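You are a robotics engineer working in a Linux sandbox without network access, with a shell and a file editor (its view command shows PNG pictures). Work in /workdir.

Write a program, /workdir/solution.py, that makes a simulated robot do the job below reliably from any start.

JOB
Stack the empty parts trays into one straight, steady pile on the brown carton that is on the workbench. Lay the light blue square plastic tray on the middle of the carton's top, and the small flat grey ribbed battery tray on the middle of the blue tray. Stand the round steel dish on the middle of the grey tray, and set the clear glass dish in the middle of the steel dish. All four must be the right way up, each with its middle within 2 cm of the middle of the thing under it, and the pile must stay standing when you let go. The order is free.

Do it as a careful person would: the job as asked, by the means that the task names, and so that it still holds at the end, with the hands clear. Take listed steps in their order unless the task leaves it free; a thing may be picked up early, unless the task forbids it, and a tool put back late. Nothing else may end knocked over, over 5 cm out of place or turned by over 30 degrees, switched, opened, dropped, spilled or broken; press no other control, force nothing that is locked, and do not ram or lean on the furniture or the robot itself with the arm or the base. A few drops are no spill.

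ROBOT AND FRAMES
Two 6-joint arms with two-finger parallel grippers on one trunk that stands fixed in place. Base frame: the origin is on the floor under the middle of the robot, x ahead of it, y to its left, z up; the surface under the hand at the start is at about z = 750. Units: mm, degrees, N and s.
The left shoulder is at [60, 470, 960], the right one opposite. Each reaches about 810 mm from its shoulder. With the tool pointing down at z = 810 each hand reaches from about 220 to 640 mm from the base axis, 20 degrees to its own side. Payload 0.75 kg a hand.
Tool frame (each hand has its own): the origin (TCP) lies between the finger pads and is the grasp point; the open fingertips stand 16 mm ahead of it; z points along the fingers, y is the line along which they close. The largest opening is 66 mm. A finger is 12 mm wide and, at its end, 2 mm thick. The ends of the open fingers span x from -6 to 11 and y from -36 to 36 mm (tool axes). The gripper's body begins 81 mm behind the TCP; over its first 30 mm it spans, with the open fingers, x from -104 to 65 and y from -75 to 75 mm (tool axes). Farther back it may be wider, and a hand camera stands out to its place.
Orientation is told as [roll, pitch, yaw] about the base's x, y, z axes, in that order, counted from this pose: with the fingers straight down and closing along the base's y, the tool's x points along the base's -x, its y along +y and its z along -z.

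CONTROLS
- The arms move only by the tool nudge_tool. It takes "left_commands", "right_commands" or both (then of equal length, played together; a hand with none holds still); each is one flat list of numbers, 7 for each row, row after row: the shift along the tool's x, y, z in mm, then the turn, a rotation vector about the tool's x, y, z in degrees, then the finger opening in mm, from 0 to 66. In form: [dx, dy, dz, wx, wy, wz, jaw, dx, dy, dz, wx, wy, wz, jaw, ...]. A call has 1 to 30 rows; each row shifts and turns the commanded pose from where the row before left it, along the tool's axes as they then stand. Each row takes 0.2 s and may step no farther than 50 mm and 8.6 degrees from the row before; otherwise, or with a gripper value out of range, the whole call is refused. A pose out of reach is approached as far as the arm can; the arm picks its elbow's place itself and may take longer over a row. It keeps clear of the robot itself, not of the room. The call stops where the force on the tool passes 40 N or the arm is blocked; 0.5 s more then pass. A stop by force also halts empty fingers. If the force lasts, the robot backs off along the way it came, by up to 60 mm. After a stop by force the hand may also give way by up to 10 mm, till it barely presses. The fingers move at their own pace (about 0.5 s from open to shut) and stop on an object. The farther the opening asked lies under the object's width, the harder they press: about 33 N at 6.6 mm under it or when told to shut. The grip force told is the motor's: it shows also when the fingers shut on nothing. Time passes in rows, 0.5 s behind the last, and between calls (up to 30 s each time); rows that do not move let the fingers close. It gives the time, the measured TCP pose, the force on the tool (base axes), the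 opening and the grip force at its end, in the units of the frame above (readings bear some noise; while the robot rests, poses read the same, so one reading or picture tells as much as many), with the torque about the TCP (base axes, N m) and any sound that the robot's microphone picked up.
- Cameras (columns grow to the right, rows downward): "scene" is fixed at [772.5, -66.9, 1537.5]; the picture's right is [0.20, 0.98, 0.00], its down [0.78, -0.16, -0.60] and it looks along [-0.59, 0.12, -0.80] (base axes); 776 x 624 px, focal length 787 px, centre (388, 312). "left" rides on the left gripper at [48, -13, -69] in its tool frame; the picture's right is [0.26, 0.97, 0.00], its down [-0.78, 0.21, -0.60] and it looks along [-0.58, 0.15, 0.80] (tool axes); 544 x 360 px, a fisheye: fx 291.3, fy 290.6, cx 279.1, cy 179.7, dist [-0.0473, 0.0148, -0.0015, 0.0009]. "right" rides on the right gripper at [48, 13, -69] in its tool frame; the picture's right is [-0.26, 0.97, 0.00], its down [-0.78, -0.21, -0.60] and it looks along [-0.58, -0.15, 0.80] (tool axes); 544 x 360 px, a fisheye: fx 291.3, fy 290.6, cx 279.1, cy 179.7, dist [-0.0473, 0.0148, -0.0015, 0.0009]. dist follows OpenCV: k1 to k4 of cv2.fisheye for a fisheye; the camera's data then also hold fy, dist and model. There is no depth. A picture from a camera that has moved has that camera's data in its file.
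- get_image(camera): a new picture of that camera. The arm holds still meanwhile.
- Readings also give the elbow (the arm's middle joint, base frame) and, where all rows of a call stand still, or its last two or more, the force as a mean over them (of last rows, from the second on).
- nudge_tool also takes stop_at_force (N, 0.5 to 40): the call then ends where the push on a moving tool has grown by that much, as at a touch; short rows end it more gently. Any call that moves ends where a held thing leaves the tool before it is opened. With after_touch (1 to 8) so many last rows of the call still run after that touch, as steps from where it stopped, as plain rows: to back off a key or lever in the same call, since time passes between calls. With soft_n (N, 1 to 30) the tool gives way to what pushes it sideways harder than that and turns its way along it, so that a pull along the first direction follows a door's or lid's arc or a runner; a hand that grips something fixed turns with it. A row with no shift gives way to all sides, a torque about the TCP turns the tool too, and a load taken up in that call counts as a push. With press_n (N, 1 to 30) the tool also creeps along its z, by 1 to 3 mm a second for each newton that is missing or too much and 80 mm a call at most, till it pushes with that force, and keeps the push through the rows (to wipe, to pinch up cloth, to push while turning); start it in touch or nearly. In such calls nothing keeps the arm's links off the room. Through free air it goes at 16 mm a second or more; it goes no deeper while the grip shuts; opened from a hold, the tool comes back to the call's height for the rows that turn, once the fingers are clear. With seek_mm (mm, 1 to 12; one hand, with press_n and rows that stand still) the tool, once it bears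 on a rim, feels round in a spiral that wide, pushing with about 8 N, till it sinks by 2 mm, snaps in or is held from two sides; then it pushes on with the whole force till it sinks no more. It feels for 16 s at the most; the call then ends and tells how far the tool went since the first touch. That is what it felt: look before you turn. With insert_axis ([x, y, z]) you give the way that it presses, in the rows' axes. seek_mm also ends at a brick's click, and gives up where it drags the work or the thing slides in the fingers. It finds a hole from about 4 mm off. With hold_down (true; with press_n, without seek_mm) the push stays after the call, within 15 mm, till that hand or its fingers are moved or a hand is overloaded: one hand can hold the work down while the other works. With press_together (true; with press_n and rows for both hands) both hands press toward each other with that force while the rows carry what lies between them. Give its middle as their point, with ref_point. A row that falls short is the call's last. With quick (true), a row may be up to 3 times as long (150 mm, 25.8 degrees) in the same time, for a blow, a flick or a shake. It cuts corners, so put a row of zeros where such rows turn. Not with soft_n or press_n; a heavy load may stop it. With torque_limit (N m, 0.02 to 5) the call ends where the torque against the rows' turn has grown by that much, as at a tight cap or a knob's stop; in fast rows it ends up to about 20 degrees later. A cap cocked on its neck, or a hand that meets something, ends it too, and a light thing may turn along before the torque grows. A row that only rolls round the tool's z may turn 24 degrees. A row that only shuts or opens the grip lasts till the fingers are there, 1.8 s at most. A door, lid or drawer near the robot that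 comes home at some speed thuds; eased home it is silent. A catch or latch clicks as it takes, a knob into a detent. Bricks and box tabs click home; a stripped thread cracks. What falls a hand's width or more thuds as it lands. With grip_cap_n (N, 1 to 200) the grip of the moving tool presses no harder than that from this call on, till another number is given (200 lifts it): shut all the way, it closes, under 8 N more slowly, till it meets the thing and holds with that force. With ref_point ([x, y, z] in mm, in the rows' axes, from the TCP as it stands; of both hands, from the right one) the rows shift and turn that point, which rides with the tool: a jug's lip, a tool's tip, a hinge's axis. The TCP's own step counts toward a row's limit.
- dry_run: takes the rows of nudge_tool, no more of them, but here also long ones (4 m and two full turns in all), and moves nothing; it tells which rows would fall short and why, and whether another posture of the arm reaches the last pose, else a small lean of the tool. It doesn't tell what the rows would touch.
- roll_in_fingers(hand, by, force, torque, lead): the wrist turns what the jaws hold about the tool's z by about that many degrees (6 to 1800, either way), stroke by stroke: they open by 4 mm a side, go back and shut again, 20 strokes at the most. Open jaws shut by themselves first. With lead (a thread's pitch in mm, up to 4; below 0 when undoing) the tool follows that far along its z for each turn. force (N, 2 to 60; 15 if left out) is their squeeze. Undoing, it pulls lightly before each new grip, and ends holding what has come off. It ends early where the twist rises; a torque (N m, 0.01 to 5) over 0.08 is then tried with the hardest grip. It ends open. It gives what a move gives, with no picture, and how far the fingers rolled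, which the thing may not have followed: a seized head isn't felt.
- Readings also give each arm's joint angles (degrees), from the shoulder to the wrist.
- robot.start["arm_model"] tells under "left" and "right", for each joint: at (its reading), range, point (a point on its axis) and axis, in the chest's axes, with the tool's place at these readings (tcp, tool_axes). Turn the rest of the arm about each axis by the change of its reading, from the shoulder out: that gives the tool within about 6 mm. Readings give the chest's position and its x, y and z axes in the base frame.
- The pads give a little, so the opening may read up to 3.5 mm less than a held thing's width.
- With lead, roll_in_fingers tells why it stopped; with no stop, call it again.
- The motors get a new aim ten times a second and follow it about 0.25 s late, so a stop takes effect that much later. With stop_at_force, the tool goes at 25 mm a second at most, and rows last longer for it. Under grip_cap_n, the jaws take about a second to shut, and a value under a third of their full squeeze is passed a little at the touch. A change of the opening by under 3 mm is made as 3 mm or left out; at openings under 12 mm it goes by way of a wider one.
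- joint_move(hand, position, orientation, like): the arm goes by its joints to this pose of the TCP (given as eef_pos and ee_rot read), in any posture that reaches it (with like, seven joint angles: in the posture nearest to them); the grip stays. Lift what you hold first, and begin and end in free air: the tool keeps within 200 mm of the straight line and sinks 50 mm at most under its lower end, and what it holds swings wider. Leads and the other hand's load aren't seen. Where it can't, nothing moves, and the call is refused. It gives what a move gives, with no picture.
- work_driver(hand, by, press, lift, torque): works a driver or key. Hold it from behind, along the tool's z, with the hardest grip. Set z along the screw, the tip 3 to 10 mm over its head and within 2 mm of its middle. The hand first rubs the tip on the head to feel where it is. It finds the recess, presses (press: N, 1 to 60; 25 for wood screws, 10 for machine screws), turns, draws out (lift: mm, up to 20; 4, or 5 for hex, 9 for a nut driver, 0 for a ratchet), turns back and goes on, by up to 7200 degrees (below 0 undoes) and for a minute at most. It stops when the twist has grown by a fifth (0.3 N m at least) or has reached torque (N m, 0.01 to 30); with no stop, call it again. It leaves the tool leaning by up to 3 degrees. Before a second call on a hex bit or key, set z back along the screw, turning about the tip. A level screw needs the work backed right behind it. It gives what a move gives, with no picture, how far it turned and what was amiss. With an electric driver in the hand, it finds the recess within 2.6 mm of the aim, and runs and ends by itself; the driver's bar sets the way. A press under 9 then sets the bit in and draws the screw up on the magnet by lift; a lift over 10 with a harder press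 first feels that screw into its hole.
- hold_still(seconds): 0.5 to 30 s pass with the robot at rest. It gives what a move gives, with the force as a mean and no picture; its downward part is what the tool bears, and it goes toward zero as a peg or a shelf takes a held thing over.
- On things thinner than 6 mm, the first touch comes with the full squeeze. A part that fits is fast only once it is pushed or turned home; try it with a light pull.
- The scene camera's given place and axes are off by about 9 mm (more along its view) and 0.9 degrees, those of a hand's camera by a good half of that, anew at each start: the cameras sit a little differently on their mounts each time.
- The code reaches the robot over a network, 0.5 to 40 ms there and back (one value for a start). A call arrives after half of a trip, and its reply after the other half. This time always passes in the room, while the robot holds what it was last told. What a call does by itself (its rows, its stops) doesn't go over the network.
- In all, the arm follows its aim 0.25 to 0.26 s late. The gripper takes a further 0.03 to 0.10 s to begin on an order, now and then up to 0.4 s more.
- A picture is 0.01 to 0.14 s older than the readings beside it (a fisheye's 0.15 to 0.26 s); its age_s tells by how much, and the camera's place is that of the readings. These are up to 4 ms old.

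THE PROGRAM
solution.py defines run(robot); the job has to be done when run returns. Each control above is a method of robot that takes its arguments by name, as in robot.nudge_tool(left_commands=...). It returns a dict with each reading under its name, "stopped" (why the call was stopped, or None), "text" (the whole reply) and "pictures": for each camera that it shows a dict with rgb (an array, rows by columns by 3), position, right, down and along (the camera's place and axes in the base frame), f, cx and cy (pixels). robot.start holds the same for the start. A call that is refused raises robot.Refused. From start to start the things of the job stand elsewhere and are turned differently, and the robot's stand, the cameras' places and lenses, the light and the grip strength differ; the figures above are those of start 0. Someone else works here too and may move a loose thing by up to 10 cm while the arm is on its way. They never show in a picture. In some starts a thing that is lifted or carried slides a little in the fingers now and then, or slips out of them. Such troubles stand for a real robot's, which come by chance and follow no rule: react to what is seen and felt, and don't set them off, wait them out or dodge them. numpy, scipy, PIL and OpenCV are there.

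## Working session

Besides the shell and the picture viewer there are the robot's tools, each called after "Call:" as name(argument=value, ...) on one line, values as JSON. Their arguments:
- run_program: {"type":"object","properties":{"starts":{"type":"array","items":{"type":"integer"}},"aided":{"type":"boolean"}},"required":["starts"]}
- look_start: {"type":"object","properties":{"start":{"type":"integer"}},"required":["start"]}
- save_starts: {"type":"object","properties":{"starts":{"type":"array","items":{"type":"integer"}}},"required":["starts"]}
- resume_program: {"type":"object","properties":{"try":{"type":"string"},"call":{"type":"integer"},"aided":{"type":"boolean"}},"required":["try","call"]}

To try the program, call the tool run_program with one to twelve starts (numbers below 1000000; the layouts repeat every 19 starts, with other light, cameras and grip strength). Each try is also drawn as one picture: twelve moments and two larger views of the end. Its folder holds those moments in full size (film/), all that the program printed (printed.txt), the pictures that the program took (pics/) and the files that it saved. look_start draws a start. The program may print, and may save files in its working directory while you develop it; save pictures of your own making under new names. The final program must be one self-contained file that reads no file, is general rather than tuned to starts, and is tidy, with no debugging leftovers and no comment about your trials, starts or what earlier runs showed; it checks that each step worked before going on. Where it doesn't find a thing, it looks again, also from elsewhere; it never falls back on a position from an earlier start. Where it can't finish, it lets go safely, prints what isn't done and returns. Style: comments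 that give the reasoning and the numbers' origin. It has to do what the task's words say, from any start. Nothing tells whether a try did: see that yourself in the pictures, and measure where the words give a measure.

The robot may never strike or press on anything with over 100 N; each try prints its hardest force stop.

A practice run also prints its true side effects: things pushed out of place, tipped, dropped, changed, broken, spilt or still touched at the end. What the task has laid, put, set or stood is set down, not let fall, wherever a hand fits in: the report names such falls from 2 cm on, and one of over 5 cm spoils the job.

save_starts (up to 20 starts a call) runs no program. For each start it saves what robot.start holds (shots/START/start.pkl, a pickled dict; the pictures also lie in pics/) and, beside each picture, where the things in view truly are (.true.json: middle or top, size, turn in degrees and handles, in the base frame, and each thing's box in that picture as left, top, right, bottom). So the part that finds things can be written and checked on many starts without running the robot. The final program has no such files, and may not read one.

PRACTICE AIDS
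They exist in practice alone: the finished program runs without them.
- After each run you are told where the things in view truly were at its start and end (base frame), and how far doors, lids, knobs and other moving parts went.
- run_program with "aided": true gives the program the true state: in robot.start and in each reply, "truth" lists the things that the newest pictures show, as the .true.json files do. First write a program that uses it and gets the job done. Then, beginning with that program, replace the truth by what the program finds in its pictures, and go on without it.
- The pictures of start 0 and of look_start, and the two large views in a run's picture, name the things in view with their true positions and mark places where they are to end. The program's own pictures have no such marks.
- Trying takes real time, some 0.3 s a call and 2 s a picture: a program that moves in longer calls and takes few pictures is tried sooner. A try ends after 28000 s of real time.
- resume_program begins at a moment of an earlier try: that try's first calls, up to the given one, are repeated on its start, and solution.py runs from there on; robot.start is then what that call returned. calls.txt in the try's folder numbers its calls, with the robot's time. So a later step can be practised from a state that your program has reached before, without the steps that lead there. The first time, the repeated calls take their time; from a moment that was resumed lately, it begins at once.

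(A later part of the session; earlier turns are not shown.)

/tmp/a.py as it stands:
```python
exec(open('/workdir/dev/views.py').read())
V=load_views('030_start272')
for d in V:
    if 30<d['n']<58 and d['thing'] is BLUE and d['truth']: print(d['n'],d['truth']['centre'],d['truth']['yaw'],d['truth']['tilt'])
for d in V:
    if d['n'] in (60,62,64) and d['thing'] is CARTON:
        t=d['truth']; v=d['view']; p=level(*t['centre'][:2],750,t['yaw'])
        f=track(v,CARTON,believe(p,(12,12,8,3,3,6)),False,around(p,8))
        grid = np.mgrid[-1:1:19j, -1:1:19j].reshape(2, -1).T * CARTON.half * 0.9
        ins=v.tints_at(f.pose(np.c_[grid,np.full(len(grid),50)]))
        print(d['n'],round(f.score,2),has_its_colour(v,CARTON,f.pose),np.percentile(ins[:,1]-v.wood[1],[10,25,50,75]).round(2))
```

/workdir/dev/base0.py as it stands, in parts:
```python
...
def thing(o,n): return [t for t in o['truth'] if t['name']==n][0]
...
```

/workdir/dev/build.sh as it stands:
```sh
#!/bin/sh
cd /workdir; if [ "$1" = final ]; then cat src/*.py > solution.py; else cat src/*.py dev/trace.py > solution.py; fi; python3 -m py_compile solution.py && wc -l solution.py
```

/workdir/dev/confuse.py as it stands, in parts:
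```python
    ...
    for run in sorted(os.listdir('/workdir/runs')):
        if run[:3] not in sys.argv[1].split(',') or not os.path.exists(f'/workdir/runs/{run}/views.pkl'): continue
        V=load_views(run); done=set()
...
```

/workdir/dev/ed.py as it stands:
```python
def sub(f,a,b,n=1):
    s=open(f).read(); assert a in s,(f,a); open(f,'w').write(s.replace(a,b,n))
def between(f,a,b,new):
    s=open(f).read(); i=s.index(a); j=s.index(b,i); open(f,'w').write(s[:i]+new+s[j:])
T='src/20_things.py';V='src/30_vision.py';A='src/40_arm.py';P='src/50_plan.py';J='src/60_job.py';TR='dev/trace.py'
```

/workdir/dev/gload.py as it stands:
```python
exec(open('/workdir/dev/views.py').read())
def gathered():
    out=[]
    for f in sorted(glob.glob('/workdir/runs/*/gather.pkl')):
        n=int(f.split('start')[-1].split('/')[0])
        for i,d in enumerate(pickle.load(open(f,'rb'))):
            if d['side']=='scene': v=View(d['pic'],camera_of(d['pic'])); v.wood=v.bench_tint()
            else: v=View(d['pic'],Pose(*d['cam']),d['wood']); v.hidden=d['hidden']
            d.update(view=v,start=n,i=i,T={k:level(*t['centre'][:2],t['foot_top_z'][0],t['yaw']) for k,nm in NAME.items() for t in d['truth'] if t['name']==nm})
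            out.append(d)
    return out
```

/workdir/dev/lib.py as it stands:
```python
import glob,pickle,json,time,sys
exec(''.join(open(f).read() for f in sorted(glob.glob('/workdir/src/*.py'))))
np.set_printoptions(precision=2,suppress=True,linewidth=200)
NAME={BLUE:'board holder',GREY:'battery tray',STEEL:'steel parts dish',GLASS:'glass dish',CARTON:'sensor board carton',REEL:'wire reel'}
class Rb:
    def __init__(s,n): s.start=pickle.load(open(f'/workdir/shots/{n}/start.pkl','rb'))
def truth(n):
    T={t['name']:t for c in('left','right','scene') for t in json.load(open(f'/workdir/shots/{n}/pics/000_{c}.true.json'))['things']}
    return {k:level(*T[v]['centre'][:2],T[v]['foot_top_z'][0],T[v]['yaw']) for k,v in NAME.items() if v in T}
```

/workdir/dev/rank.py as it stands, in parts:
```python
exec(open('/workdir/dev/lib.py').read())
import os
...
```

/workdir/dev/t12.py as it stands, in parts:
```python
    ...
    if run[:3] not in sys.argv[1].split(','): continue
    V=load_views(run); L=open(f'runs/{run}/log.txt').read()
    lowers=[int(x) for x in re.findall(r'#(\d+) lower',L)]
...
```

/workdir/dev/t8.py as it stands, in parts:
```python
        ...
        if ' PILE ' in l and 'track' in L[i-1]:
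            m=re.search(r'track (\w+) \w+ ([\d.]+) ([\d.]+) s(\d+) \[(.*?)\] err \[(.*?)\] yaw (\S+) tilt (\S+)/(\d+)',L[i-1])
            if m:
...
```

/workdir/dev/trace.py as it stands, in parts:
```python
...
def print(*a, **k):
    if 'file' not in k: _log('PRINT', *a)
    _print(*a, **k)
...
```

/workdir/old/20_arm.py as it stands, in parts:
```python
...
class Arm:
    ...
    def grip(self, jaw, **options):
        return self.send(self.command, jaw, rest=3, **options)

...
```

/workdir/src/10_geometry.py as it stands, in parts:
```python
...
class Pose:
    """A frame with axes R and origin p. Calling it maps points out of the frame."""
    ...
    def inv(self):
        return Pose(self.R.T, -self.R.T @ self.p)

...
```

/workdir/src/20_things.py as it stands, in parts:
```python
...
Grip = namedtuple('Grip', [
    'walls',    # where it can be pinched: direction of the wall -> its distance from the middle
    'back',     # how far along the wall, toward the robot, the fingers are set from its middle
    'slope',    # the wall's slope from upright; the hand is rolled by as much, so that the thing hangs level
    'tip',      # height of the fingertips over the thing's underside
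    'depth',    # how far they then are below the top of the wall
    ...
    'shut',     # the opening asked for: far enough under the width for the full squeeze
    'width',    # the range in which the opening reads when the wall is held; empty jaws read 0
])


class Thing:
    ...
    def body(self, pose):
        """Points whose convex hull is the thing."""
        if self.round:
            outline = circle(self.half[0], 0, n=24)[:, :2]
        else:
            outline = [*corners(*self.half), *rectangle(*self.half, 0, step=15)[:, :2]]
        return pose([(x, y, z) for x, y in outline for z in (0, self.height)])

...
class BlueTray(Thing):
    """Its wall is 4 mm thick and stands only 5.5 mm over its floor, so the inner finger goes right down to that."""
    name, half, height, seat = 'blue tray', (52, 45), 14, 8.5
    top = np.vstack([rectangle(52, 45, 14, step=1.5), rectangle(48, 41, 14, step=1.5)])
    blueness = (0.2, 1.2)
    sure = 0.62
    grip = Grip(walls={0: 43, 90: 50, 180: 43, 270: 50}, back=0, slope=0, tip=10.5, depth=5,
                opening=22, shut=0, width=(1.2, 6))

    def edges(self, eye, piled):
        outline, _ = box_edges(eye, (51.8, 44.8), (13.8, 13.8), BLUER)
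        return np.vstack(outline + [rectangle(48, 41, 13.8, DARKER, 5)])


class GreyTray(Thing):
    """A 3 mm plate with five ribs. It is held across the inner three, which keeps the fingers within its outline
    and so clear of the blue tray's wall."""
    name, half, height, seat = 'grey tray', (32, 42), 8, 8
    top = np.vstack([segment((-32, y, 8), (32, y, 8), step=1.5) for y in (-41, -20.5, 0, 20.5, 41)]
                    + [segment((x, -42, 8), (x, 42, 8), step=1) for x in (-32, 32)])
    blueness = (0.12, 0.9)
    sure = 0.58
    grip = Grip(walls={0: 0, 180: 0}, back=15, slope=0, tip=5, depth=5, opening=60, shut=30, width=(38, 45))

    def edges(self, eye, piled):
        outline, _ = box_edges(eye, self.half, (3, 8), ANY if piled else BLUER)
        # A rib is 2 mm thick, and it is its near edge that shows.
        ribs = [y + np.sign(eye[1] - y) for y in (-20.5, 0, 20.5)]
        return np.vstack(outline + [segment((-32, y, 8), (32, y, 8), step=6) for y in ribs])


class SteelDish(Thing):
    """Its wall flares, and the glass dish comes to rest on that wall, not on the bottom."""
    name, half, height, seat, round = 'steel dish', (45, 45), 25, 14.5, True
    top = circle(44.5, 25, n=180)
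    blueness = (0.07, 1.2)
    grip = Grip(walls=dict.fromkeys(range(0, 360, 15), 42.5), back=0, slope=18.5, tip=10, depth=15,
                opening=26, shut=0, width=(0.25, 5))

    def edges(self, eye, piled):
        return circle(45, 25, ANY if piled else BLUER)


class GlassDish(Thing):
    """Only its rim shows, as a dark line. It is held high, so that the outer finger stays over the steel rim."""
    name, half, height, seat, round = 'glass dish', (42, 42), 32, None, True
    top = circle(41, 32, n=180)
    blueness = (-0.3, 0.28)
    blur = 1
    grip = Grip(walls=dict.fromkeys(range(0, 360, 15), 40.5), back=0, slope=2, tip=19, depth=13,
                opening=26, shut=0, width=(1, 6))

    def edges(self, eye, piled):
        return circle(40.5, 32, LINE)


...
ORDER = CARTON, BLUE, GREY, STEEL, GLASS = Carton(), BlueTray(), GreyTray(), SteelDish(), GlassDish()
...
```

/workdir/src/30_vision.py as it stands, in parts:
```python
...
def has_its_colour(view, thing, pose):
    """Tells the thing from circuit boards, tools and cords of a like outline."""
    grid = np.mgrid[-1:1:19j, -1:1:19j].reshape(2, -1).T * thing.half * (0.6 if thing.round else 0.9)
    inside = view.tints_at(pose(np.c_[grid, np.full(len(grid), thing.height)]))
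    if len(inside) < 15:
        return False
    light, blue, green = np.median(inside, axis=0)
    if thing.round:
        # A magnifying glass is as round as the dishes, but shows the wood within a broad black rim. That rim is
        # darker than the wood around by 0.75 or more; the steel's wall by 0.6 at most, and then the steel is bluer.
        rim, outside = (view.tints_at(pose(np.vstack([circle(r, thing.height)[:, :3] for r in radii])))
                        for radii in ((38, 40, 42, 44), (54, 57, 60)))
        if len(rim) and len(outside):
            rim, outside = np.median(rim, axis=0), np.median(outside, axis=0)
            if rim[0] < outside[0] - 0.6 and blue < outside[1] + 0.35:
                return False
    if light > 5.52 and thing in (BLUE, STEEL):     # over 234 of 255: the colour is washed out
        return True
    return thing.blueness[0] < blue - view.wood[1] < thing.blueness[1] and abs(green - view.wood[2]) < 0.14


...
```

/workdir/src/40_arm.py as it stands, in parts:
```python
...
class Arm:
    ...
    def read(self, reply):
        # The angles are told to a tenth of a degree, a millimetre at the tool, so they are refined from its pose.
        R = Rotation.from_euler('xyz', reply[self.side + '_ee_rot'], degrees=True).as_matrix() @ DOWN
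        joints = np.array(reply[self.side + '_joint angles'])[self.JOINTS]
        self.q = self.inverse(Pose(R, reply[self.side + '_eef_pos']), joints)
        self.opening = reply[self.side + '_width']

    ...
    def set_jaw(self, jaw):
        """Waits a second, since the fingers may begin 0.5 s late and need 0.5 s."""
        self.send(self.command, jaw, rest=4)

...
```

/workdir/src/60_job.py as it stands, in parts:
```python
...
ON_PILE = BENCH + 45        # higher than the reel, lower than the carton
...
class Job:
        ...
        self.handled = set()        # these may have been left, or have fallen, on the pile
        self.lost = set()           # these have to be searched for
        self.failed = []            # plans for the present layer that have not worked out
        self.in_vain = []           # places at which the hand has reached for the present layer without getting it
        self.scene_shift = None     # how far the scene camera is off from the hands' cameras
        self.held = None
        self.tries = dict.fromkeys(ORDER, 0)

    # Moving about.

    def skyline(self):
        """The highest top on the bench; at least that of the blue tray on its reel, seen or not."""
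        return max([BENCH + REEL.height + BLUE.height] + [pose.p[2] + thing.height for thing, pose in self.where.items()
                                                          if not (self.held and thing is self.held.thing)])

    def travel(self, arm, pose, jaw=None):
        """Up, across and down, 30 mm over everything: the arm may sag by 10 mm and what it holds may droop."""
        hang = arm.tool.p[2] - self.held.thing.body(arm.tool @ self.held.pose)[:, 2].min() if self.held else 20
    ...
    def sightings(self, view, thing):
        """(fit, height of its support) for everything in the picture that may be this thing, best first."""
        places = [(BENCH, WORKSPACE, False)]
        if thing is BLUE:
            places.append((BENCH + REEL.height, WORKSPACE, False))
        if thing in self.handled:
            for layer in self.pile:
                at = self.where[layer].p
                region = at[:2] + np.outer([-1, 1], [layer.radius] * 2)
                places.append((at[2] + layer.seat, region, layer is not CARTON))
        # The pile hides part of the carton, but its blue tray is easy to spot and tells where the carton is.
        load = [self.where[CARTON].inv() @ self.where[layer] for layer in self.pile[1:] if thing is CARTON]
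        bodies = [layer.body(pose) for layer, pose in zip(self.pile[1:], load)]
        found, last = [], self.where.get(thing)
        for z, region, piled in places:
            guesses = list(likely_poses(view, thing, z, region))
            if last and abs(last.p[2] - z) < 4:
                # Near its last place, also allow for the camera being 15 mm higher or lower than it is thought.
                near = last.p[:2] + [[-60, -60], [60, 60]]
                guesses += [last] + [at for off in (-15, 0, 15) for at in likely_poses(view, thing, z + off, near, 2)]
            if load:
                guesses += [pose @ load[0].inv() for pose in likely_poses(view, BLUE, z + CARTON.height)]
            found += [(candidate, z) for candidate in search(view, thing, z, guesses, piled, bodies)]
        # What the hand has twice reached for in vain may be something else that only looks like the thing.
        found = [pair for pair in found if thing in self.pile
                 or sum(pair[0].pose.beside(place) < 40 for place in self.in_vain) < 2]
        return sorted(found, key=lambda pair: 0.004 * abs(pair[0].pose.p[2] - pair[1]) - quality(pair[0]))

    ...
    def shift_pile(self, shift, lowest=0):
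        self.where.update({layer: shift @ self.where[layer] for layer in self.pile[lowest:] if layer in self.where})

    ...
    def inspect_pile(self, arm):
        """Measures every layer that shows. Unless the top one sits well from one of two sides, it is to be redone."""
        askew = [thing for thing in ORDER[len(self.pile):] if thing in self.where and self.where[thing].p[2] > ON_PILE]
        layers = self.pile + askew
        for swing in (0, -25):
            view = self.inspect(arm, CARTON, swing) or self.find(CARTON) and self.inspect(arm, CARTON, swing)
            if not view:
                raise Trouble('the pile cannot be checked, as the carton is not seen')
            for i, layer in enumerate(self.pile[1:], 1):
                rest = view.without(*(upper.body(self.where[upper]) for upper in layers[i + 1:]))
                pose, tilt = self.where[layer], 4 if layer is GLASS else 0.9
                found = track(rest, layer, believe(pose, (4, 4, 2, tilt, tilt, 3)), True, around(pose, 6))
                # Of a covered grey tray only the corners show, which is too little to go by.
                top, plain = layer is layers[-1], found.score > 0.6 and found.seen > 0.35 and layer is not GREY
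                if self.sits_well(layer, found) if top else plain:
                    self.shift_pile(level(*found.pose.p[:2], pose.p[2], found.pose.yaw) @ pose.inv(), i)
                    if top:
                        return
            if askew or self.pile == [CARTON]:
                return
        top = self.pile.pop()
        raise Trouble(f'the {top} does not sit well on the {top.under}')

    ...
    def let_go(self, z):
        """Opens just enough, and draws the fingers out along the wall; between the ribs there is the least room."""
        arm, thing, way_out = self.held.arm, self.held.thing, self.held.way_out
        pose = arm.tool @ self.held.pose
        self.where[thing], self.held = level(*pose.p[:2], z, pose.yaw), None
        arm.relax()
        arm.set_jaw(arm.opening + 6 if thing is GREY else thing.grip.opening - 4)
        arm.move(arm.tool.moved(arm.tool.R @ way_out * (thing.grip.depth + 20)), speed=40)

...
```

```bash
cd /workdir && cat > dev/drag.py <<'E'
"""true shift of each thing between standing (last hold before let_go) and the next look"""
exec(open('/workdir/dev/lib.py').read())
import re,os
rows=[]
for d in sorted(glob.glob('/workdir/runs/0*')):
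    if int(d.split('/')[-1][:3])<int(sys.argv[1]) or not os.path.exists(d+'/views.pkl'): continue
    try: recs,_=pickle.load(open(d+'/views.pkl','rb'))
    except Exception: continue
    L=open(d+'/log.txt').read().split('\n')
    for i,l in enumerate(L):
        if l.endswith('let_go'):
            n=int(l.split()[1][1:]); R=[r for r in recs if r[0]==n and len(r)>9 and r[8]]
            if not R: continue
            name=R[-1][1]; a=R[-1][8]
            B=[r for r in recs if n<r[0]<n+14 and r[1]==name and r[8]]
            if not B or a['centre'][2]<795: continue
            cam=Pose(*R[-1][2]); s=np.array(B[0][8]['centre'])-a['centre']
            right=cam.R[:,0]*[1,1,0]; right/=np.linalg.norm(right)
            pk=[x for x in L[:i] if ' jaw 0 ' in x or ' jaw 30 ' in x]; k=L.index(pk[-1]); touch=re.findall(r'\[(.*?)\]',L[k-1])[0].split()[2]
            low=[x for x in L[:i] if 'move touch' in x][-1]; low=re.findall(r'\[(.*?)\]',low)[0].split()[2]
            rows.append((name,np.hypot(*s[:2]),s[2],d.split('/')[-1],n,touch,low))
for t in ORDER[1:]:
    r=sorted([x for x in rows if x[0]==t.name],key=lambda x:-x[1]); v=np.array([x[1] for x in r])
    print(t,len(r),'pct50/75/90',np.percentile(v,[50,75,90]).round(1)); print('   ',' | '.join('%.1f dz%.0f %s#%d p%s l%s'%x[1:] for x in r[:8]))
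E
python3 dev/drag.py 12; cat dev/inject_a.py dev/inject_b.py; ls runs | cut -c1-3 | uniq -c | tr '\n' ' '
```

```text
blue tray 46 pct50/75/90 [1.  2.2 4.6]
    7.6 dz0 030_start272#46 p0.8 l3.8 | 6.4 dz0 015_start18#25 p2.5 l4.9 | 5.4 dz0 018_start9#50 p5.3 l3.8 | 5.0 dz0 014_start2#43 p1.9 l3.9 | 5.0 dz0 025_start107#43 p2.1 l3.3 | 4.1 dz0 014_start11#27 p2.7 l4.6 | 3.6 dz0 030_start269#32 p1.5 l4.1 | 3.2 dz0 017_start9#107 p4.7 l4.8
grey tray 43 pct50/75/90 [1.4 2.2 4.1]
    6.3 dz0 015_start12#58 p1. l4.2 | 5.1 dz0 015_start17#63 p2.5 l4.7 | 4.2 dz-2 012_start1#57 p4.4 l6.3 | 4.2 dz0 013_start5#101 p2.4 l3.8 | 4.1 dz0 014_start10#61 p2.2 l4.4 | 4.1 dz-1 018_start9#115 p4.7 l4.8 | 3.2 dz0 013_start15#60 p2.6 l5.1 | 2.8 dz0 014_start7#81 p1.2 l3.6
steel dish 44 pct50/75/90 [1.  1.1 1.4]
    2.2 dz0 030_start282#107 p-0. l3.1 | 2.0 dz0 012_start3#202 p-0.6 l3.7 | 2.0 dz0 013_start8#104 p0.9 l3.9 | 2.0 dz0 014_start11#92 p1.3 l5.2 | 1.4 dz0 015_start12#95 p-0.8 l5.1 | 1.4 dz0 015_start4#135 p0. l2.6 | 1.4 dz0 018_start6#139 p-2.7 l4.7 | 1.4 dz0 019_start6#143 p-0.4 l3.1
glass dish 43 pct50/75/90 [1.  1.  1.4]
    3.6 dz1 018_start9#267 p-0.3 l5.3 | 2.8 dz1 018_start9#233 p-0.8 l5.9 | 1.4 dz0 012_start1#124 p-0.3 l3.6 | 1.4 dz0 017_start9#370 p-1.3 l4.8 | 1.4 dz0 025_start118#161 p-0.3 l3.9 | 1.4 dz0 030_start212#151 p-0.2 l3.8 | 1.0 dz0 013_start5#164 p0.8 l2.7 | 1.0 dz0 013_start8#134 p1.6 l3.4

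# ---- development: force the way over a free spot, once per thing ----
_done = set(); _bp = best_plan
def best_plan(arms, thing, start, goals, where, failed=None):
    p = _bp(arms, thing, start, goals, where, failed or ())
    if failed is not None and thing not in _S['job'].handled and goals and goals[0][0].p[2] > BENCH + 1:
        p = p._replace(cost=p.cost + 12)
    return p

# ---- development: false belief of the pile after each pick; a first "does not sit well" for steel and glass ----
_done = set(); _sw = Job.sits_well; _st = Job.stack; _rng = np.random.default_rng(int(time.time()))
def _sits(self, thing, found):
    if thing in (STEEL, GLASS) and self.tries[thing] == 1: return False
    return _sw(self, thing, found)
Job.sits_well = _sits
def _stack(self, goal):
    thing = self.held.thing
    if thing not in _done:
        _done.add(thing); a = _rng.uniform(0, 6.28); d = _rng.uniform(25, 80)
        c = self.where[CARTON]; new = level(c.p[0] + abs(d * np.cos(a)), c.p[1] + d * np.sin(a), c.p[2], c.yaw + _rng.uniform(-10, 10))
        shift = new @ c.inv(); _log('INJECT', new.minus(c)); self.shift_pile(shift); goal = shift @ goal
    return _st(self, goal)
Job.stack = _stack
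      1 002       3 003       1 004       2 005       1 006       1 007       1 008       1 010       2 011       3 012       5 013       6 014       7 015       4 016       3 017       3 018       3 019      10 020       9 021       8 024       4 025      12 026      12 030 
```

```bash
cd /workdir && cat > /tmp/e.py <<'E'
exec(open('dev/ed.py').read())
# release by a per-thing amount
sub(T,"""    'width',    # the range in which the opening reads when the wall is held; empty jaws read 0
""","""    'width',    # the range in which the opening reads when the wall is held; empty jaws read 0
    'release',  # how far the jaws open to let go; little on the trays, which a finger on their floor drags along
""")
sub(T,"opening=22, shut=0, width=(1.2, 6))","opening=22, shut=0, width=(1.2, 6), release=10)")
sub(T,"""    grip = Grip(walls={0: 0, 180: 0}, back=15, slope=0, tip=5, depth=5, opening=60, shut=30, width=(38, 45))""",
"""    grip = Grip(walls={0: 0, 180: 0}, back=15, slope=0, tip=5, depth=5,
                opening=60, shut=30, width=(38, 45), release=6)""")
sub(T,"opening=26, shut=0, width=(0.25, 5))","opening=26, shut=0, width=(0.25, 5), release=20)")
sub(T,"opening=26, shut=0, width=(1, 6))","opening=26, shut=0, width=(1, 6), release=19)")
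sub(J,'''"""Opens just enough, and draws the fingers out along the wall; between the ribs there is the least room."""''','''"""Opens just enough, and draws the fingers out along the wall."""''')
sub(J,"arm.set_jaw(arm.opening + 6 if thing is GREY else thing.grip.opening - 4)","arm.set_jaw(arm.opening + thing.grip.release)")
# everything that lies on the carton counts as its load
sub(J,"""    # Moving about.
""",'''    def layers(self):
        """The pile, and whatever lies on it that has yet to be put right."""
        loose = [thing for thing in ORDER[len(self.pile):] if not (self.held and thing is self.held.thing)]
        return self.pile + [thing for thing in loose if thing in self.where and self.where[thing].p[2] > ON_PILE]

    # Moving about.
''')
sub(J,"""        load = [self.where[CARTON].inv() @ self.where[layer] for layer in self.pile[1:] if thing is CARTON]
        bodies = [layer.body(pose) for layer, pose in zip(self.pile[1:], load)]
""","""        load = {layer: self.where[CARTON].inv() @ self.where[layer] for layer in self.layers()[1:] if thing is CARTON}
        bodies = [layer.body(pose) for layer, pose in load.items()]
""")
sub(J,"""            if load:
                guesses += [pose @ load[0].inv() for""","""            if BLUE in load:
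                guesses += [pose @ load[BLUE].inv() for""")
sub(J,"""        self.where.update({layer: shift @ self.where[layer] for layer in self.pile[lowest:] if layer in self.where})""",
"""        for layer in self.where.keys() & self.layers()[lowest:]:
            self.where[layer] = shift @ self.where[layer]""")
sub(J,"""        askew = [thing for thing in ORDER[len(self.pile):] if thing in self.where and self.where[thing].p[2] > ON_PILE]
        layers = self.pile + askew
""","""        layers = self.layers()
""")
sub(J,"            if askew or self.pile == [CARTON]:","            if layers != self.pile or self.pile == [CARTON]:")
sub(V,"""    light, blue, green = np.median(inside, axis=0)
""","""    if thing is CARTON:     # a tray that has fallen on it may cover two thirds of its top
        inside = inside[np.argsort(inside[:, 1])[:len(inside) // 3]]
    light, blue, green = np.median(inside, axis=0)
""")
E
python3 /tmp/e.py && cat dev/confuse.py && cat > dev/inject_c.py <<'E'

# ---- development: a first "does not sit well" for each layer in REDO ----
_sw = Job.sits_well
def _sits(self, thing, found):
    if thing in (BLUE, GREY) and self.tries[thing] == 1: return False
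    return _sw(self, thing, found)
Job.sits_well = _sits
E
sh dev/build.sh && python3 /tmp/a.py | tail -3
```

```text
"""false sightings: python3 dev/confuse.py [runs]"""
exec(open('/workdir/dev/gload.py').read())
from multiprocessing import Pool
import os
C=[]
for d in gathered():
    T=dict(d['T']); T.update(truth(d['start']) if os.path.exists('/workdir/shots/%d'%d['start']) else truth(d['start']%19))
    C.append(('g%d:%d'%(d['start'],d['i']),d['view'],T,ORDER,d['kind']))
if len(sys.argv)>1:
    C=[]
    for run in sorted(os.listdir('/workdir/runs')):
        if run[:3] not in sys.argv[1].split(',') or not os.path.exists(f'/workdir/runs/{run}/views.pkl'): continue
        V=load_views(run); done=set()
        T0=truth(int(run.split('start')[1])%19)
        for d in V:
            # the reel is bare and the round things are still on the bench while the grey tray is worked on
            if d['side']=='left' and d['file'] not in done and d['kind']=='sight' and d['thing'] in (GLASS,CARTON) and any(e['thing'] is GREY and e['side']!='scene' and e['n']<d['n'] for e in V):
                done.add(d['file']); C.append((run+':%d'%d['n'],d['view'],T0,(STEEL,GLASS,GREY),'run'))
def one(i):
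    name,v,T,things,kind=C[i]; out=[]
    for thing in things:
        job=Job.__new__(Job); job.pile=[CARTON]; job.handled=set(); job.in_vain=[]; job.where={}
        S=job.sightings(v,thing)
        bad=[f for f,z in S if f.pose.beside(T[thing])>60 and (kind!='run' or f.pose.beside(T[CARTON])>60)]
        if bad and max(f.score for f in bad)>0.52:
            f=max(bad,key=lambda f:f.score); out.append('%s %.2f/%.2f %s reel %.0f'%(thing.name[:5],f.score,f.seen,f.pose.p.round(),f.pose.beside(T[BLUE])))
        if NAME[thing]==kind and not(S and S[0][0].pose.beside(T[thing])<60 and S[0][0].score>0.65): out.append('MISS %s %s'%(thing.name,S and '%.2f'%S[0][0].score))
    return name,out
print(len(C))
with Pool(2) as p:
    for n,o in p.imap(one,range(len(C))):
        if o: print(n,*o,sep=' | ',flush=True)
1479 solution.py
60 0.62 True [-0.35 -0.09  0.63  0.69]
62 0.63 True [-0.34 -0.23  0.37  0.54]
64 0.86 True [-0.19  0.    0.52  0.54]
```

Call:
run_program(starts=[272], aided=true)

```text
start 272: the program ran to its end; ended at 193 s after 141 calls; force stops 0; side effects: none; picture: runs/031_start272/film.png
truly, at the start (base frame, mm): board holder middle [500.0, 320.0, 797.0], turned -180.0 degrees; sensor board carton middle [416.0, 77.0, 775.0], turned -131.0 degrees; battery tray middle [514.0, -69.0, 754.0], turned -180.0 degrees; steel parts dish middle [424.0, -283.0, 763.0], turned -79.0 degrees; glass dish middle [378.0, 317.0, 766.0], turned -110.0 degrees; solder wire dispenser middle [586.0, -77.0, 758.0], turned 2.0 degrees
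truly, at the end (base frame, mm): board holder middle [418.0, 79.0, 807.0], turned 138.0 degrees; sensor board carton middle [416.0, 77.0, 775.0], turned -131.0 degrees; battery tray middle [419.0, 79.0, 813.0], turned -132.0 degrees; steel parts dish middle [420.0, 81.0, 830.0], turned 12.0 degrees; glass dish middle [420.0, 81.0, 848.0], turned 173.0 degrees; cartridge fuse middle [595.0, -450.0, 753.0], turned -11.0 degrees; cartridge fuse middle [595.0, -500.0, 753.0], turned -11.0 degrees; leather desk pad middle [475.0, -688.0, 751.0], turned -179.0 degrees; usb stick middle [639.0, -541.0, 754.0], turned -110.0 degrees; soldering iron cord middle [671.0, -288.0, 757.0]; rechargeable battery middle [700.0, -390.0, 757.0], turned -180.0 degrees
truly, parts that move: fume extractor switch turns from -12 (shut) to 12 (open) degrees: -12 at the start, -12 to -12 on the way, -12 at the end; extractor rotor turns from 0 (shut) to 360 (open) degrees: 0 at the start, 0 to 0 on the way, 0 at the end; temperature knob turns from 0 (shut) to 240 (open) degrees: 0 at the start, 0 to 0 on the way, 0 at the end
```

```bash
cd /workdir && python3 dev/sum.py 031 | cut -c1-200; cat dev/inject_c.py >> solution.py
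```

```text
== 031_start272 193 #141 cpu 26
   #37 blue left 4.5 lean 14 | looks 3 rel [-0.3 -0.8] tilt 0.3/0 | tracbl 0.78 holdbl 0.75 tracca 0.57
   #67 grey right 4.4 lean 22 | looks 3 rel [-0.2  1.2] tilt 0.5/0 | tracgr 0.76 holdgr 0.65 tracbl 0.74
   #98 steel right 1.8 lean 14 | looks 3 rel [0.7 1.4] tilt 0.5/1 | tracst 0.88 holdst 0.72 tracbl 0.84
    #123 slid from 0.75 hold+ glass dish 0.83 0.46 s1 [ 3.8 -1.2 -1.5 -0.5 -1.1 -0.4] err [ 1.2 -3.4 0. ] yaw 0 tilt 1.7/1 sp2.0
   #132 glass left 0.3 lean 5 | looks 3 rel [ 1.  -0.2] tilt 0.3/2 | tracgl 0.76 holdgl 0.75 tracbl 0.84 tracst 0.58
   END blue 3 z800.0 t0 grey 1 z809.0 t0 steel 2 z817.5 t0 glass 0 z832.0 t1
```

Call:
run_program(starts=[220,236,204,208], aided=true)

```text
start 220: the program ran to its end; ended at 342 s after 248 calls; force stops 0; side effects: none; picture: runs/032_start220/film.png
truly, at the start (base frame, mm): board holder middle [400.0, 270.0, 797.0], turned 180.0 degrees; sensor board carton middle [297.0, 49.0, 775.0], turned -85.0 degrees; battery tray middle [409.0, -235.0, 754.0], turned 180.0 degrees; steel parts dish middle [305.0, -267.0, 763.0], turned -76.0 degrees; glass dish middle [283.0, 185.0, 766.0], turned -99.0 degrees; wire reel middle [400.0, 270.0, 770.0], turned 180.0 degrees; cross screwdriver middle [590.0, 185.0, 765.0], turned -175.0 degrees; solder wire dispenser middle [486.0, -128.0, 758.0], turned 2.0 degrees; controller board middle [570.0, 0.0, 758.0], turned -83.0 degrees; antistatic brush middle [672.0, 110.0, 756.0], turned -172.0 degrees; sensor board middle [570.0, -130.0, 756.0], turned -96.0 degrees; fume extractor switch middle [703.0, -163.0, 883.0], turned to -12.0 degrees (shut -12.0, open 12.0); soldering iron cord middle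 [571.0, -338.0, 757.0]; soldering iron middle [677.0, -240.0, 794.0], turned -90.0 degrees; magnifying glass middle [570.0, 500.0, 759.0], turned -160.0 degrees
truly, at the end (base frame, mm): board holder middle [302.0, 50.0, 807.0], turned -174.0 degrees; sensor board carton middle [297.0, 49.0, 775.0], turned -85.0 degrees; battery tray middle [305.0, 52.0, 813.0], turned -84.0 degrees; steel parts dish middle [306.0, 51.0, 830.0], turned 56.0 degrees; glass dish middle [306.0, 51.0, 848.0], turned 1.0 degrees; wire reel middle [400.0, 270.0, 770.0], turned 180.0 degrees; cartridge fuse middle [495.0, -500.0, 753.0], turned -11.0 degrees; cartridge fuse middle [495.0, -550.0, 753.0], turned -11.0 degrees; soldering iron cord middle [571.0, -338.0, 757.0]; rechargeable battery middle [600.0, -440.0, 757.0], turned 180.0 degrees; solder wire dispenser middle [486.0, -128.0, 758.0], turned 2.0 degrees; usb stick middle [538.0, -591.0, 754.0], turned -110.0 degrees; leather desk pad middle [374.0, -738.0, 751.0], turned -179.0 degrees; cross screwdriver middle [590.0, 185.0, 765.0], turned -175.0 degrees; rechargeable battery middle [600.0, -600.0, 757.0], turned 180.0 degrees; rechargeable battery middle [580.0, -630.0, 757.0], turned 180.0 degrees
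truly, parts that move: fume extractor switch turns from -12 (shut) to 12 (open) degrees: -12 at the start, -12 to -12 on the way, -12 at the end; temperature knob turns from 0 (shut) to 240 (open) degrees: 0 at the start, 0 to 0 on the way, 0 at the end; extractor rotor turns from 0 (shut) to 360 (open) degrees: 0 at the start, 0 to 0 on the way, 0 at the end
Trouble: the blue tray does not sit well on the carton.
Trouble: the grey tray does not sit well on the blue tray.
Trouble: the grey tray is no longer under the hand.
Trouble: the steel dish is no longer under the hand.

start 236: the program ran to its end; ended at 274 s after 208 calls; force stops 0; side effects: none; picture: runs/032_start236/film.png
truly, at the start (base frame, mm): board holder middle [450.0, 370.0, 797.0], turned 180.0 degrees; sensor board carton middle [456.0, 128.0, 775.0], turned -74.0 degrees; battery tray middle [471.0, -127.0, 754.0], turned 180.0 degrees; steel parts dish middle [285.0, -42.0, 763.0], turned 119.0 degrees; glass dish middle [297.0, 282.0, 766.0], turned 79.0 degrees; solder wire dispenser middle [536.0, -28.0, 758.0], turned 2.0 degrees; wire reel middle [450.0, 370.0, 770.0], turned 180.0 degrees; sensor board middle [620.0, -30.0, 756.0], turned -96.0 degrees; controller board middle [620.0, 100.0, 758.0], turned -83.0 degrees; magnifying glass middle [620.0, 600.0, 759.0], turned -160.0 degrees; cross screwdriver middle [640.0, 285.0, 765.0], turned -175.0 degrees; soldering iron cord middle [621.0, -238.0, 757.0]; fume extractor switch middle [753.0, -63.0, 883.0], turned to -12.0 degrees (shut -12.0, open 12.0); soldering iron middle [727.0, -140.0, 794.0], turned -90.0 degrees
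truly, at the end (base frame, mm): board holder middle [457.0, 129.0, 807.0], turned 137.0 degrees; sensor board carton middle [456.0, 128.0, 775.0], turned -74.0 degrees; battery tray middle [457.0, 128.0, 813.0], turned -135.0 degrees; steel parts dish middle [454.0, 128.0, 830.0], turned -124.0 degrees; glass dish middle [454.0, 128.0, 848.0], turned 17.0 degrees; wire reel middle [450.0, 370.0, 770.0], turned 180.0 degrees; cartridge fuse middle [545.0, -400.0, 753.0], turned -11.0 degrees; cartridge fuse middle [545.0, -450.0, 753.0], turned -11.0 degrees; leather desk pad middle [424.0, -638.0, 751.0], turned -179.0 degrees; usb stick middle [589.0, -491.0, 754.0], turned -110.0 degrees; magnifying glass middle [620.0, 600.0, 759.0], turned -160.0 degrees; debug adapter middle [466.0, -713.0, 766.0], turned -180.0 degrees; rechargeable battery middle [630.0, -530.0, 757.0], turned 180.0 degrees; rechargeable battery middle [650.0, -340.0, 757.0], turned 180.0 degrees; cross screwdriver middle [640.0, 285.0, 765.0], turned -175.0 degrees; soldering iron cord middle [621.0, -238.0, 757.0]
truly, parts that move: fume extractor switch turns from -12 (shut) to 12 (open) degrees: -12 at the start, -12 to -12 on the way, -12 at the end; extractor rotor turns from 0 (shut) to 360 (open) degrees: 0 at the start, 0 to 0 on the way, 0 at the end; temperature knob turns from 0 (shut) to 240 (open) degrees: 0 at the start, 0 to 0 on the way, 0 at the end
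Trouble: the blue tray does not sit well on the carton.
Trouble: the grey tray does not sit well on the blue tray.

start 204: the program ran to its end; ended at 318 s after 224 calls; force stops 0; side effects: none; picture: runs/032_start204/film.png
truly, at the start (base frame, mm): board holder middle [450.0, 270.0, 797.0], turned 180.0 degrees; sensor board carton middle [436.0, 83.0, 775.0], turned 176.0 degrees; battery tray middle [361.0, -81.0, 754.0], turned 180.0 degrees; steel parts dish middle [459.0, -323.0, 763.0], turned 33.0 degrees; glass dish middle [301.0, 45.0, 766.0], turned 87.0 degrees; wire reel middle [450.0, 270.0, 770.0], turned 180.0 degrees; solder wire dispenser middle [536.0, -128.0, 758.0], turned 2.0 degrees; cross screwdriver middle [640.0, 185.0, 765.0], turned -175.0 degrees; controller board middle [620.0, 0.0, 758.0], turned -83.0 degrees; sensor board middle [620.0, -130.0, 756.0], turned -96.0 degrees; antistatic brush middle [722.0, 110.0, 756.0], turned -172.0 degrees; soldering iron cord middle [621.0, -338.0, 757.0]; fume extractor switch middle [753.0, -163.0, 883.0], turned to -12.0 degrees (shut -12.0, open 12.0); soldering iron middle [727.0, -240.0, 794.0], turned -90.0 degrees
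truly, at the end (base frame, mm): board holder middle [436.0, 83.0, 807.0], turned 176.0 degrees; sensor board carton middle [436.0, 83.0, 775.0], turned 176.0 degrees; battery tray middle [436.0, 83.0, 813.0], turned -93.0 degrees; steel parts dish middle [435.0, 84.0, 830.0], turned 138.0 degrees; glass dish middle [435.0, 84.0, 848.0], turned 24.0 degrees; wire reel middle [450.0, 270.0, 770.0], turned -180.0 degrees; cartridge fuse middle [545.0, -500.0, 753.0], turned -11.0 degrees; cartridge fuse middle [545.0, -550.0, 753.0], turned -11.0 degrees; magnifying glass middle [620.0, 500.0, 759.0], turned -160.0 degrees; soldering iron cord middle [621.0, -338.0, 757.0]; usb stick middle [588.0, -591.0, 754.0], turned -110.0 degrees; solder wire dispenser middle [536.0, -128.0, 758.0], turned 2.0 degrees; rechargeable battery middle [650.0, -440.0, 757.0], turned 180.0 degrees; leather desk pad middle [424.0, -738.0, 751.0], turned -179.0 degrees; rechargeable battery middle [630.0, -630.0, 757.0], turned 180.0 degrees; rechargeable battery middle [650.0, -600.0, 757.0], turned 180.0 degrees
truly, parts that move: fume extractor switch turns from -12 (shut) to 12 (open) degrees: -12 at the start, -12 to -12 on the way, -12 at the end; extractor rotor turns from 0 (shut) to 360 (open) degrees: 0 at the start, 0 to 0 on the way, 0 at the end; temperature knob turns from 0 (shut) to 240 (open) degrees: 0 at the start, 0 to 0 on the way, 0 at the end
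Trouble: the blue tray does not sit well on the carton.
Trouble: the left arm's move ended early (stopped in row 4 (left hand): the held thing left the tool; the commanded pose is now the measured one).
Trouble: the grey tray does not sit well on the blue tray.

start 208: the program ran to its end; ended at 1009 s after 606 calls; force stops 0; side effects: none; picture: runs/032_start208/film.png
truly, at the start (base frame, mm): board holder middle [500.0, 320.0, 797.0], turned 180.0 degrees; sensor board carton middle [444.0, 76.0, 775.0], turned 89.0 degrees; battery tray middle [412.0, -94.0, 754.0], turned 180.0 degrees; steel parts dish middle [448.0, -278.0, 763.0], turned -87.0 degrees; glass dish middle [374.0, 256.0, 766.0], turned -60.0 degrees; wire reel middle [500.0, 320.0, 770.0], turned 180.0 degrees; solder wire dispenser middle [586.0, -78.0, 758.0], turned 2.0 degrees; sensor board middle [670.0, -80.0, 756.0], turned -96.0 degrees; controller board middle [670.0, 50.0, 758.0], turned -83.0 degrees
truly, at the end (base frame, mm): board holder middle [444.0, 76.0, 807.0], turned 179.0 degrees; sensor board carton middle [444.0, 75.0, 775.0], turned 89.0 degrees; battery tray middle [443.0, 76.0, 813.0], turned -90.0 degrees; steel parts dish middle [440.0, 74.0, 830.0], turned 19.0 degrees; glass dish middle [440.0, 74.0, 848.0], turned -113.0 degrees; wire reel middle [500.0, 320.0, 770.0], turned 180.0 degrees; red test probe middle [381.0, -830.0, 756.0], turned -87.0 degrees; black test probe middle [410.0, -817.0, 756.0], turned -85.0 degrees; leather desk pad middle [474.0, -688.0, 751.0], turned -179.0 degrees; blue hook-up wire middle [463.0, -834.0, 777.0]; red hook-up wire middle [467.0, -837.0, 780.0]; black hook-up wire middle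 [469.0, -837.0, 777.0]; orange hook-up wire middle [475.0, -839.0, 774.0]; debug adapter middle [516.0, -763.0, 766.0], turned -180.0 degrees; teal hook-up wire middle [478.0, -840.0, 771.0]; ribbon cable middle [514.0, -787.0, 766.0], turned to -0.0 degrees (shut 0.0, open 80.0)
truly, parts that move: ribbon cable turns from 0 (shut) to 80 (open) degrees: -0 at the start, -0 to -0 on the way, -0 at the end; fume extractor switch turns from -12 (shut) to 12 (open) degrees: -12 at the start, -12 to -12 on the way, -12 at the end; temperature knob turns from 0 (shut) to 240 (open) degrees: 0 at the start, 0 to 0 on the way, 0 at the end; soldering station switch turns from -12 (shut) to 12 (open) degrees: -12 at the start, -12 to -12 on the way, -12 at the end; extractor rotor turns from 0 (shut) to 360 (open) degrees: 0 at the start, 0 to 0 on the way, 0 at the end; ribbon cable turns from 0 (shut) to 80 (open) degrees: -0 at the start, -0 to -0 on the way, -0 at the end; ribbon cable turns from 0 (shut) to 80 (open) degrees: 0 at the start, 0 to 0 on the way, 0 at the end; ribbon cable turns from 0 (shut) to 80 (open) degrees: 0 at the start, 0 to 0 on the way, 0 at the end
Trouble: the blue tray does not sit well on the carton.
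Trouble: the grey tray does not sit well on the blue tray.
Trouble: the grey tray does not go down onto its seat.
Trouble: the fingers shut to 35.8 mm, which is not the grey tray.
Trouble: the glass dish does not sit well on the steel dish.
Trouble: the pile is not seen.
Trouble: the pile cannot be checked, as the carton is not seen.
Trouble: the carton is nowhere to be seen.
Trouble: the carton is nowhere to be seen.
Trouble: the carton is nowhere to be seen.
Trouble: the carton is nowhere to be seen.
Trouble: the carton is nowhere to be seen.
Trouble: the carton is nowhere to be seen.
Trouble: the carton is nowhere to be seen.
Not done: the glass dish is not on the middle of the steel dish.
```

```bash
cd /workdir && python3 dev/sum.py 032 | cut -c1-170
```

```text
== 032_start204 318 #224 cpu 66
   #30 blue left 5.4 lean 5 | looks 3 rel [-0.4 -1.1] tilt 0.5/1 | tracbl 0.83 holdbl 0.76 tracca 0.54
    #40 PRINT Trouble: the blue tray does not sit well on the carton.
    #55 STOPPED stopped in row 4 (left hand): the held thing left the tool; the commanded pose is now the measured one
    #55 PRINT Trouble: the left arm's move ended early (stopped in row 4 (left hand): the held thing left the tool; the commanded pose is now the measured one
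   #79 blue left 10.8 lean 5 | looks 3 rel [ 1.2 -0.6] tilt 0.4/1 | tracbl 0.84 holdbl 0.71 tracca 0.58
   #111 grey right 5.0 lean 35 | looks 3 rel [0.  0.8] tilt 0.3/0 | tracgr 0.71 holdgr 0.71 tracbl 0.72
    #121 PRINT Trouble: the grey tray does not sit well on the blue tray.
    #138 slid from 0.62 hold* grey tray 0.68 0.66 s1 [-0.2 -1.5 -4.4 0.4 0.3 0.3] err [-1.7 3.2 0.7] yaw -0 tilt 0.9/1 sp0.6
   #144 grey left 1.0 lean 14 | looks 3 rel [ 0.1 -0.6] tilt 0.1/1 | tracgr 0.62 holdgr 0.61 tracbl 0.75
   #179 steel right 2.5 lean 14 | looks 3 rel [1.1 0. ] tilt 0.2/2 | tracst 0.81 holdst 0.77 tracbl 0.74
    #212 slid from 0.64 hold* glass dish 0.86 0.47 s2 [-1.1 0.2 -5.6 -1.1 1.2 -0. ] err [-0.2 3.3 1.6] yaw 0 tilt 1.6/3 sp2.0
   #215 glass left 0.5 lean 5 | looks 3 rel [ 1.8 -0.4] tilt 0.3/3 | tracgl 0.80 holdgl 0.64 tracbl 0.85 tracst 0.60
   END blue 0 z800.0 t0 grey 0 z809.0 t0 steel 1 z817.5 t0 glass 0 z832.0 t3
== 032_start208 1010 #606 cpu 326
   #44 blue left 5.3 lean 14 | looks 3 rel [0.4 0.5] tilt 0.4/1 | tracbl 0.83 holdbl 0.80 tracca 0.78
    #54 PRINT Trouble: the blue tray does not sit well on the carton.
   #75 blue left 5.8 lean 5 | looks 3 rel [-0.3 -0.3] tilt 0.3/0 | tracbl 0.86 holdbl 0.76 tracca 0.62
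   #110 grey right 4.7 lean 35 | looks 3 rel [0.  0.6] tilt 0.4/1 | tracgr 0.73 holdgr 0.68 tracbl 0.73
    #120 PRINT Trouble: the grey tray does not sit well on the blue tray.
   #142 grey left 1.3 lean 14 | looks 3 rel [0.4 0.5] tilt 0.6/0 | tracgr 0.70 holdgr 0.64 tracbl 0.73
   #155 grey left 1.3 lean 14 | looks 6 rel [-0.4 -0.2] tilt 0.2/0 | tracgr 0.70 holdgr 0.63 tracbl 0.73
   #164 grey left 1.3 lean 14 | looks 9 rel [0.9 0.2] tilt 0.3/0 | tracgr 0.70 holdgr 0.62 tracbl 0.73
    #173 slid from 0.57 hold* grey tray 0.67 0.68 s2 [ 1.3 1. -2.1 4.8 0.1 0.5] err [ 8.2 -0.5 4.4] yaw -0 tilt 1.1/0 sp0.6
   #173 grey left 1.3 lean 14 | looks 12 rel [1.7 2.3] tilt 1.1/0 | tracgr 0.70 holdgr 0.57 tracbl 0.73
   #182 grey left 1.3 lean 14 | looks 15 rel [2.2 1.2] tilt 0.2/1 | tracgr 0.70 holdgr 0.57 tracbl 0.73
    #184 PRINT Trouble: the grey tray does not go down onto its seat.
    #184 set_aside
    #209 PRINT Trouble: the fingers shut to 35.8 mm, which is not the grey tray.
    #225 slid from 0.51 hold* grey tray 0.72 0.71 s4 [-0.1 -3.1 -4.9 1.7 -4.8 -0.4] err [ 6.3 -4.7 -0.7] yaw -0 tilt 1.8/1 sp0.6
   #231 grey left 2.6 lean 14 | looks 3 rel [-0.7 -2.4] tilt 0.4/3 | tracgr 0.59 holdgr 0.51 tracbl 0.68
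    #233 slid from 0.61 hold* grey tray 0.70 0.70 s2 [-0.1 -2.2 1.4 -4.5 1.8 1.5] err [ 7.1 -6.9 1.3] yaw 1 tilt 7.8/2 sp0.7
   #261 steel right 2.1 lean 14 | looks 3 rel [1.9 1.2] tilt 0.3/1 | tracst 0.82 holdst 0.68 tracbl 0.71
   #292 glass left 0.5 lean 5 | looks 3 rel [1.2 0.1] tilt 0.3/2 | tracgl 0.77 holdgl 0.67 tracbl 0.89 tracst 0.55
    #304 PRINT Trouble: the glass dish does not sit well on the steel dish.
    #328 PRINT Trouble: the pile is not seen.
    #328 set_aside
   #330 glass left 0.4 lean 14 | looks 3 rel [7.7 4.7] tilt 0.2/2 | tracgl 0.80 holdgl 0.70 tracbl 0.17 tracst 0.53
    #374 PRINT Trouble: the pile cannot be checked, as the carton is not seen.
    #407 PRINT Trouble: the carton is nowhere to be seen.
    #440 PRINT Trouble: the carton is nowhere to be seen.
    #473 PRINT Trouble: the carton is nowhere to be seen.
    #506 PRINT Trouble: the carton is nowhere to be seen.
    #539 PRINT Trouble: the carton is nowhere to be seen.
    #572 PRINT Trouble: the carton is nowhere to be seen.
    #605 PRINT Trouble: the carton is nowhere to be seen.
    #606 PRINT Not done: the glass dish is not on the middle of the steel dish.
   END blue 1 z800.0 t0 grey 2 z809.0 t0 steel 4 z817.5 t0
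== 032_start220 342 #248 cpu 73
   #27 blue left 1.7 lean 5 | looks 3 rel [ 1.  -0.1] tilt 0.5/1 | tracbl 0.69 holdbl 0.64 tracca 0.55
    #37 PRINT Trouble: the blue tray does not sit well on the carton.
   #63 blue right 1.4 lean 14 | looks 3 rel [ 0.3 -0.1] tilt 0.5/1 | tracbl 0.81 holdbl 0.80 tracca 0.61
    #87 slid from 0.64 hold* grey tray 0.75 0.69 s2 [ 0.3 4.2 -4. -1.9 -0.2 -0. ] err [ 3.1 -1.9 -1. ] yaw 0 tilt 2.4/5 sp0.5
   #92 grey right 1.1 lean 5 | looks 3 rel [0.2 2.6] tilt 0.5/3 | tracgr 0.74 holdgr 0.64 tracbl 0.70
    #102 PRINT Trouble: the grey tray does not sit well on the blue tray.
    #112 PRINT Trouble: the grey tray is no longer under the hand.
    #135 slid from 0.58 hold* grey tray 0.64 0.69 s1 [ 0.1 -0.2 -4.8 4.5 -0.8 0.1] err [ 5.1 -2.1 2.1] yaw -0 tilt 0.8/1 sp0.6
   #137 grey left 0.9 lean 5 | looks 3 rel [-0.2 -0.8] tilt 0.9/2 | tracgr 0.58 holdgr 0.57 tracbl 0.67
    #139 slid from 0.55 hold* grey tray 0.65 0.69 s1 [ 0.6 -0.2 0.1 -0.7 0.9 -0.6] err [ 5.6 -1.6 6.5] yaw -1 tilt 4.4/0 sp0.6
    #142 slid from 0.48 hold* grey tray 0.66 0.70 s1 [ 0.2 2. -1.6 6.5 0.1 0.6] err [ 5.5 -0.7 4.5] yaw -1 tilt 6.8/4 sp0.5
   #149 grey left 0.9 lean 5 | looks 6 rel [0.6 1.1] tilt 0.7/3 | tracgr 0.58 holdgr 0.48 tracbl 0.67
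   #159 grey left 0.9 lean 5 | looks 9 rel [0.3 0.5] tilt 0.6/2 | tracgr 0.58 holdgr 0.48 tracbl 0.67
    #161 slid from 0.58 hold* grey tray 0.70 0.70 s3 [ 1.2 -2.5 -3.7 -0. 1.8 -0.2] err [ 7.5 -3.5 1.5] yaw -1 tilt 2.0/0 sp0.7
    #177 PRINT Trouble: the steel dish is no longer under the hand.
   #204 steel right 0.6 lean 5 | looks 3 rel [1.3 0.3] tilt 0.4/1 | tracst 0.78 holdst 0.69 tracbl 0.86
    #229 slid from 0.68 hold+ glass dish 0.76 0.47 s0 [-1.3 -0.7 1.4 -1.6 2.7 -0.1] err [ 5.1 -3.6 2.8] yaw 0 tilt 3.1/2 sp1.7
   #239 glass left 1.4 lean 5 | looks 3 rel [ 1.5 -1.7] tilt 0.6/3 | tracgl 0.70 holdgl 0.68 tracbl 0.79 tracst 0.50
   END blue 5 z800.0 t0 grey 4 z809.0 t0 steel 1 z817.5 t0 glass 0 z832.0 t2
== 032_start236 274 #208 cpu 51
   #23 blue left 7.2 lean 5 | looks 3 rel [0.9 1.1] tilt 0.1/0 | tracbl 0.81 holdbl 0.82 tracca 0.61
    #33 PRINT Trouble: the blue tray does not sit well on the carton.
   #52 blue left 8.0 lean 5 | looks 3 rel [1.1 1.1] tilt 0.3/1 | tracbl 0.85 holdbl 0.85 tracca 0.63
   #88 grey right 5.8 lean 41 | looks 3 rel [0.2 0.2] tilt 0.3/1 | tracgr 0.77 holdgr 0.78 tracbl 0.76
    #98 PRINT Trouble: the grey tray does not sit well on the blue tray.
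   #122 grey left 1.7 lean 5 | looks 3 rel [ 0.6 -1.2] tilt 2.0/2 | tracgr 0.61 holdgr 0.62 tracbl 0.74
   #133 grey left 1.7 lean 5 | looks 6 rel [ 1.1 -0.5] tilt 1.5/2 | tracgr 0.61 holdgr 0.62 tracbl 0.74
    #135 slid from 0.59 hold* grey tray 0.70 0.66 s2 [ 1.7 0.6 1.3 4. -4.1 -1. ] err [-3.3 3. 1.9] yaw -1 tilt 4.4/1 sp0.5
   #164 steel left 2.6 lean 22 | looks 3 rel [2.1 1. ] tilt 0.3/2 | tracst 0.63 holdst 0.83 tracbl 0.79
   #199 glass left 0.4 lean 5 | looks 4 rel [1.9 0.8] tilt 0.1/0 | tracgl 0.75 holdgl 0.72 tracbl 0.83 tracst 0.54
   END blue 1 z800.0 t0 grey 1 z809.0 t0 steel 3 z817.5 t0 glass 0 z832.0 t1
```

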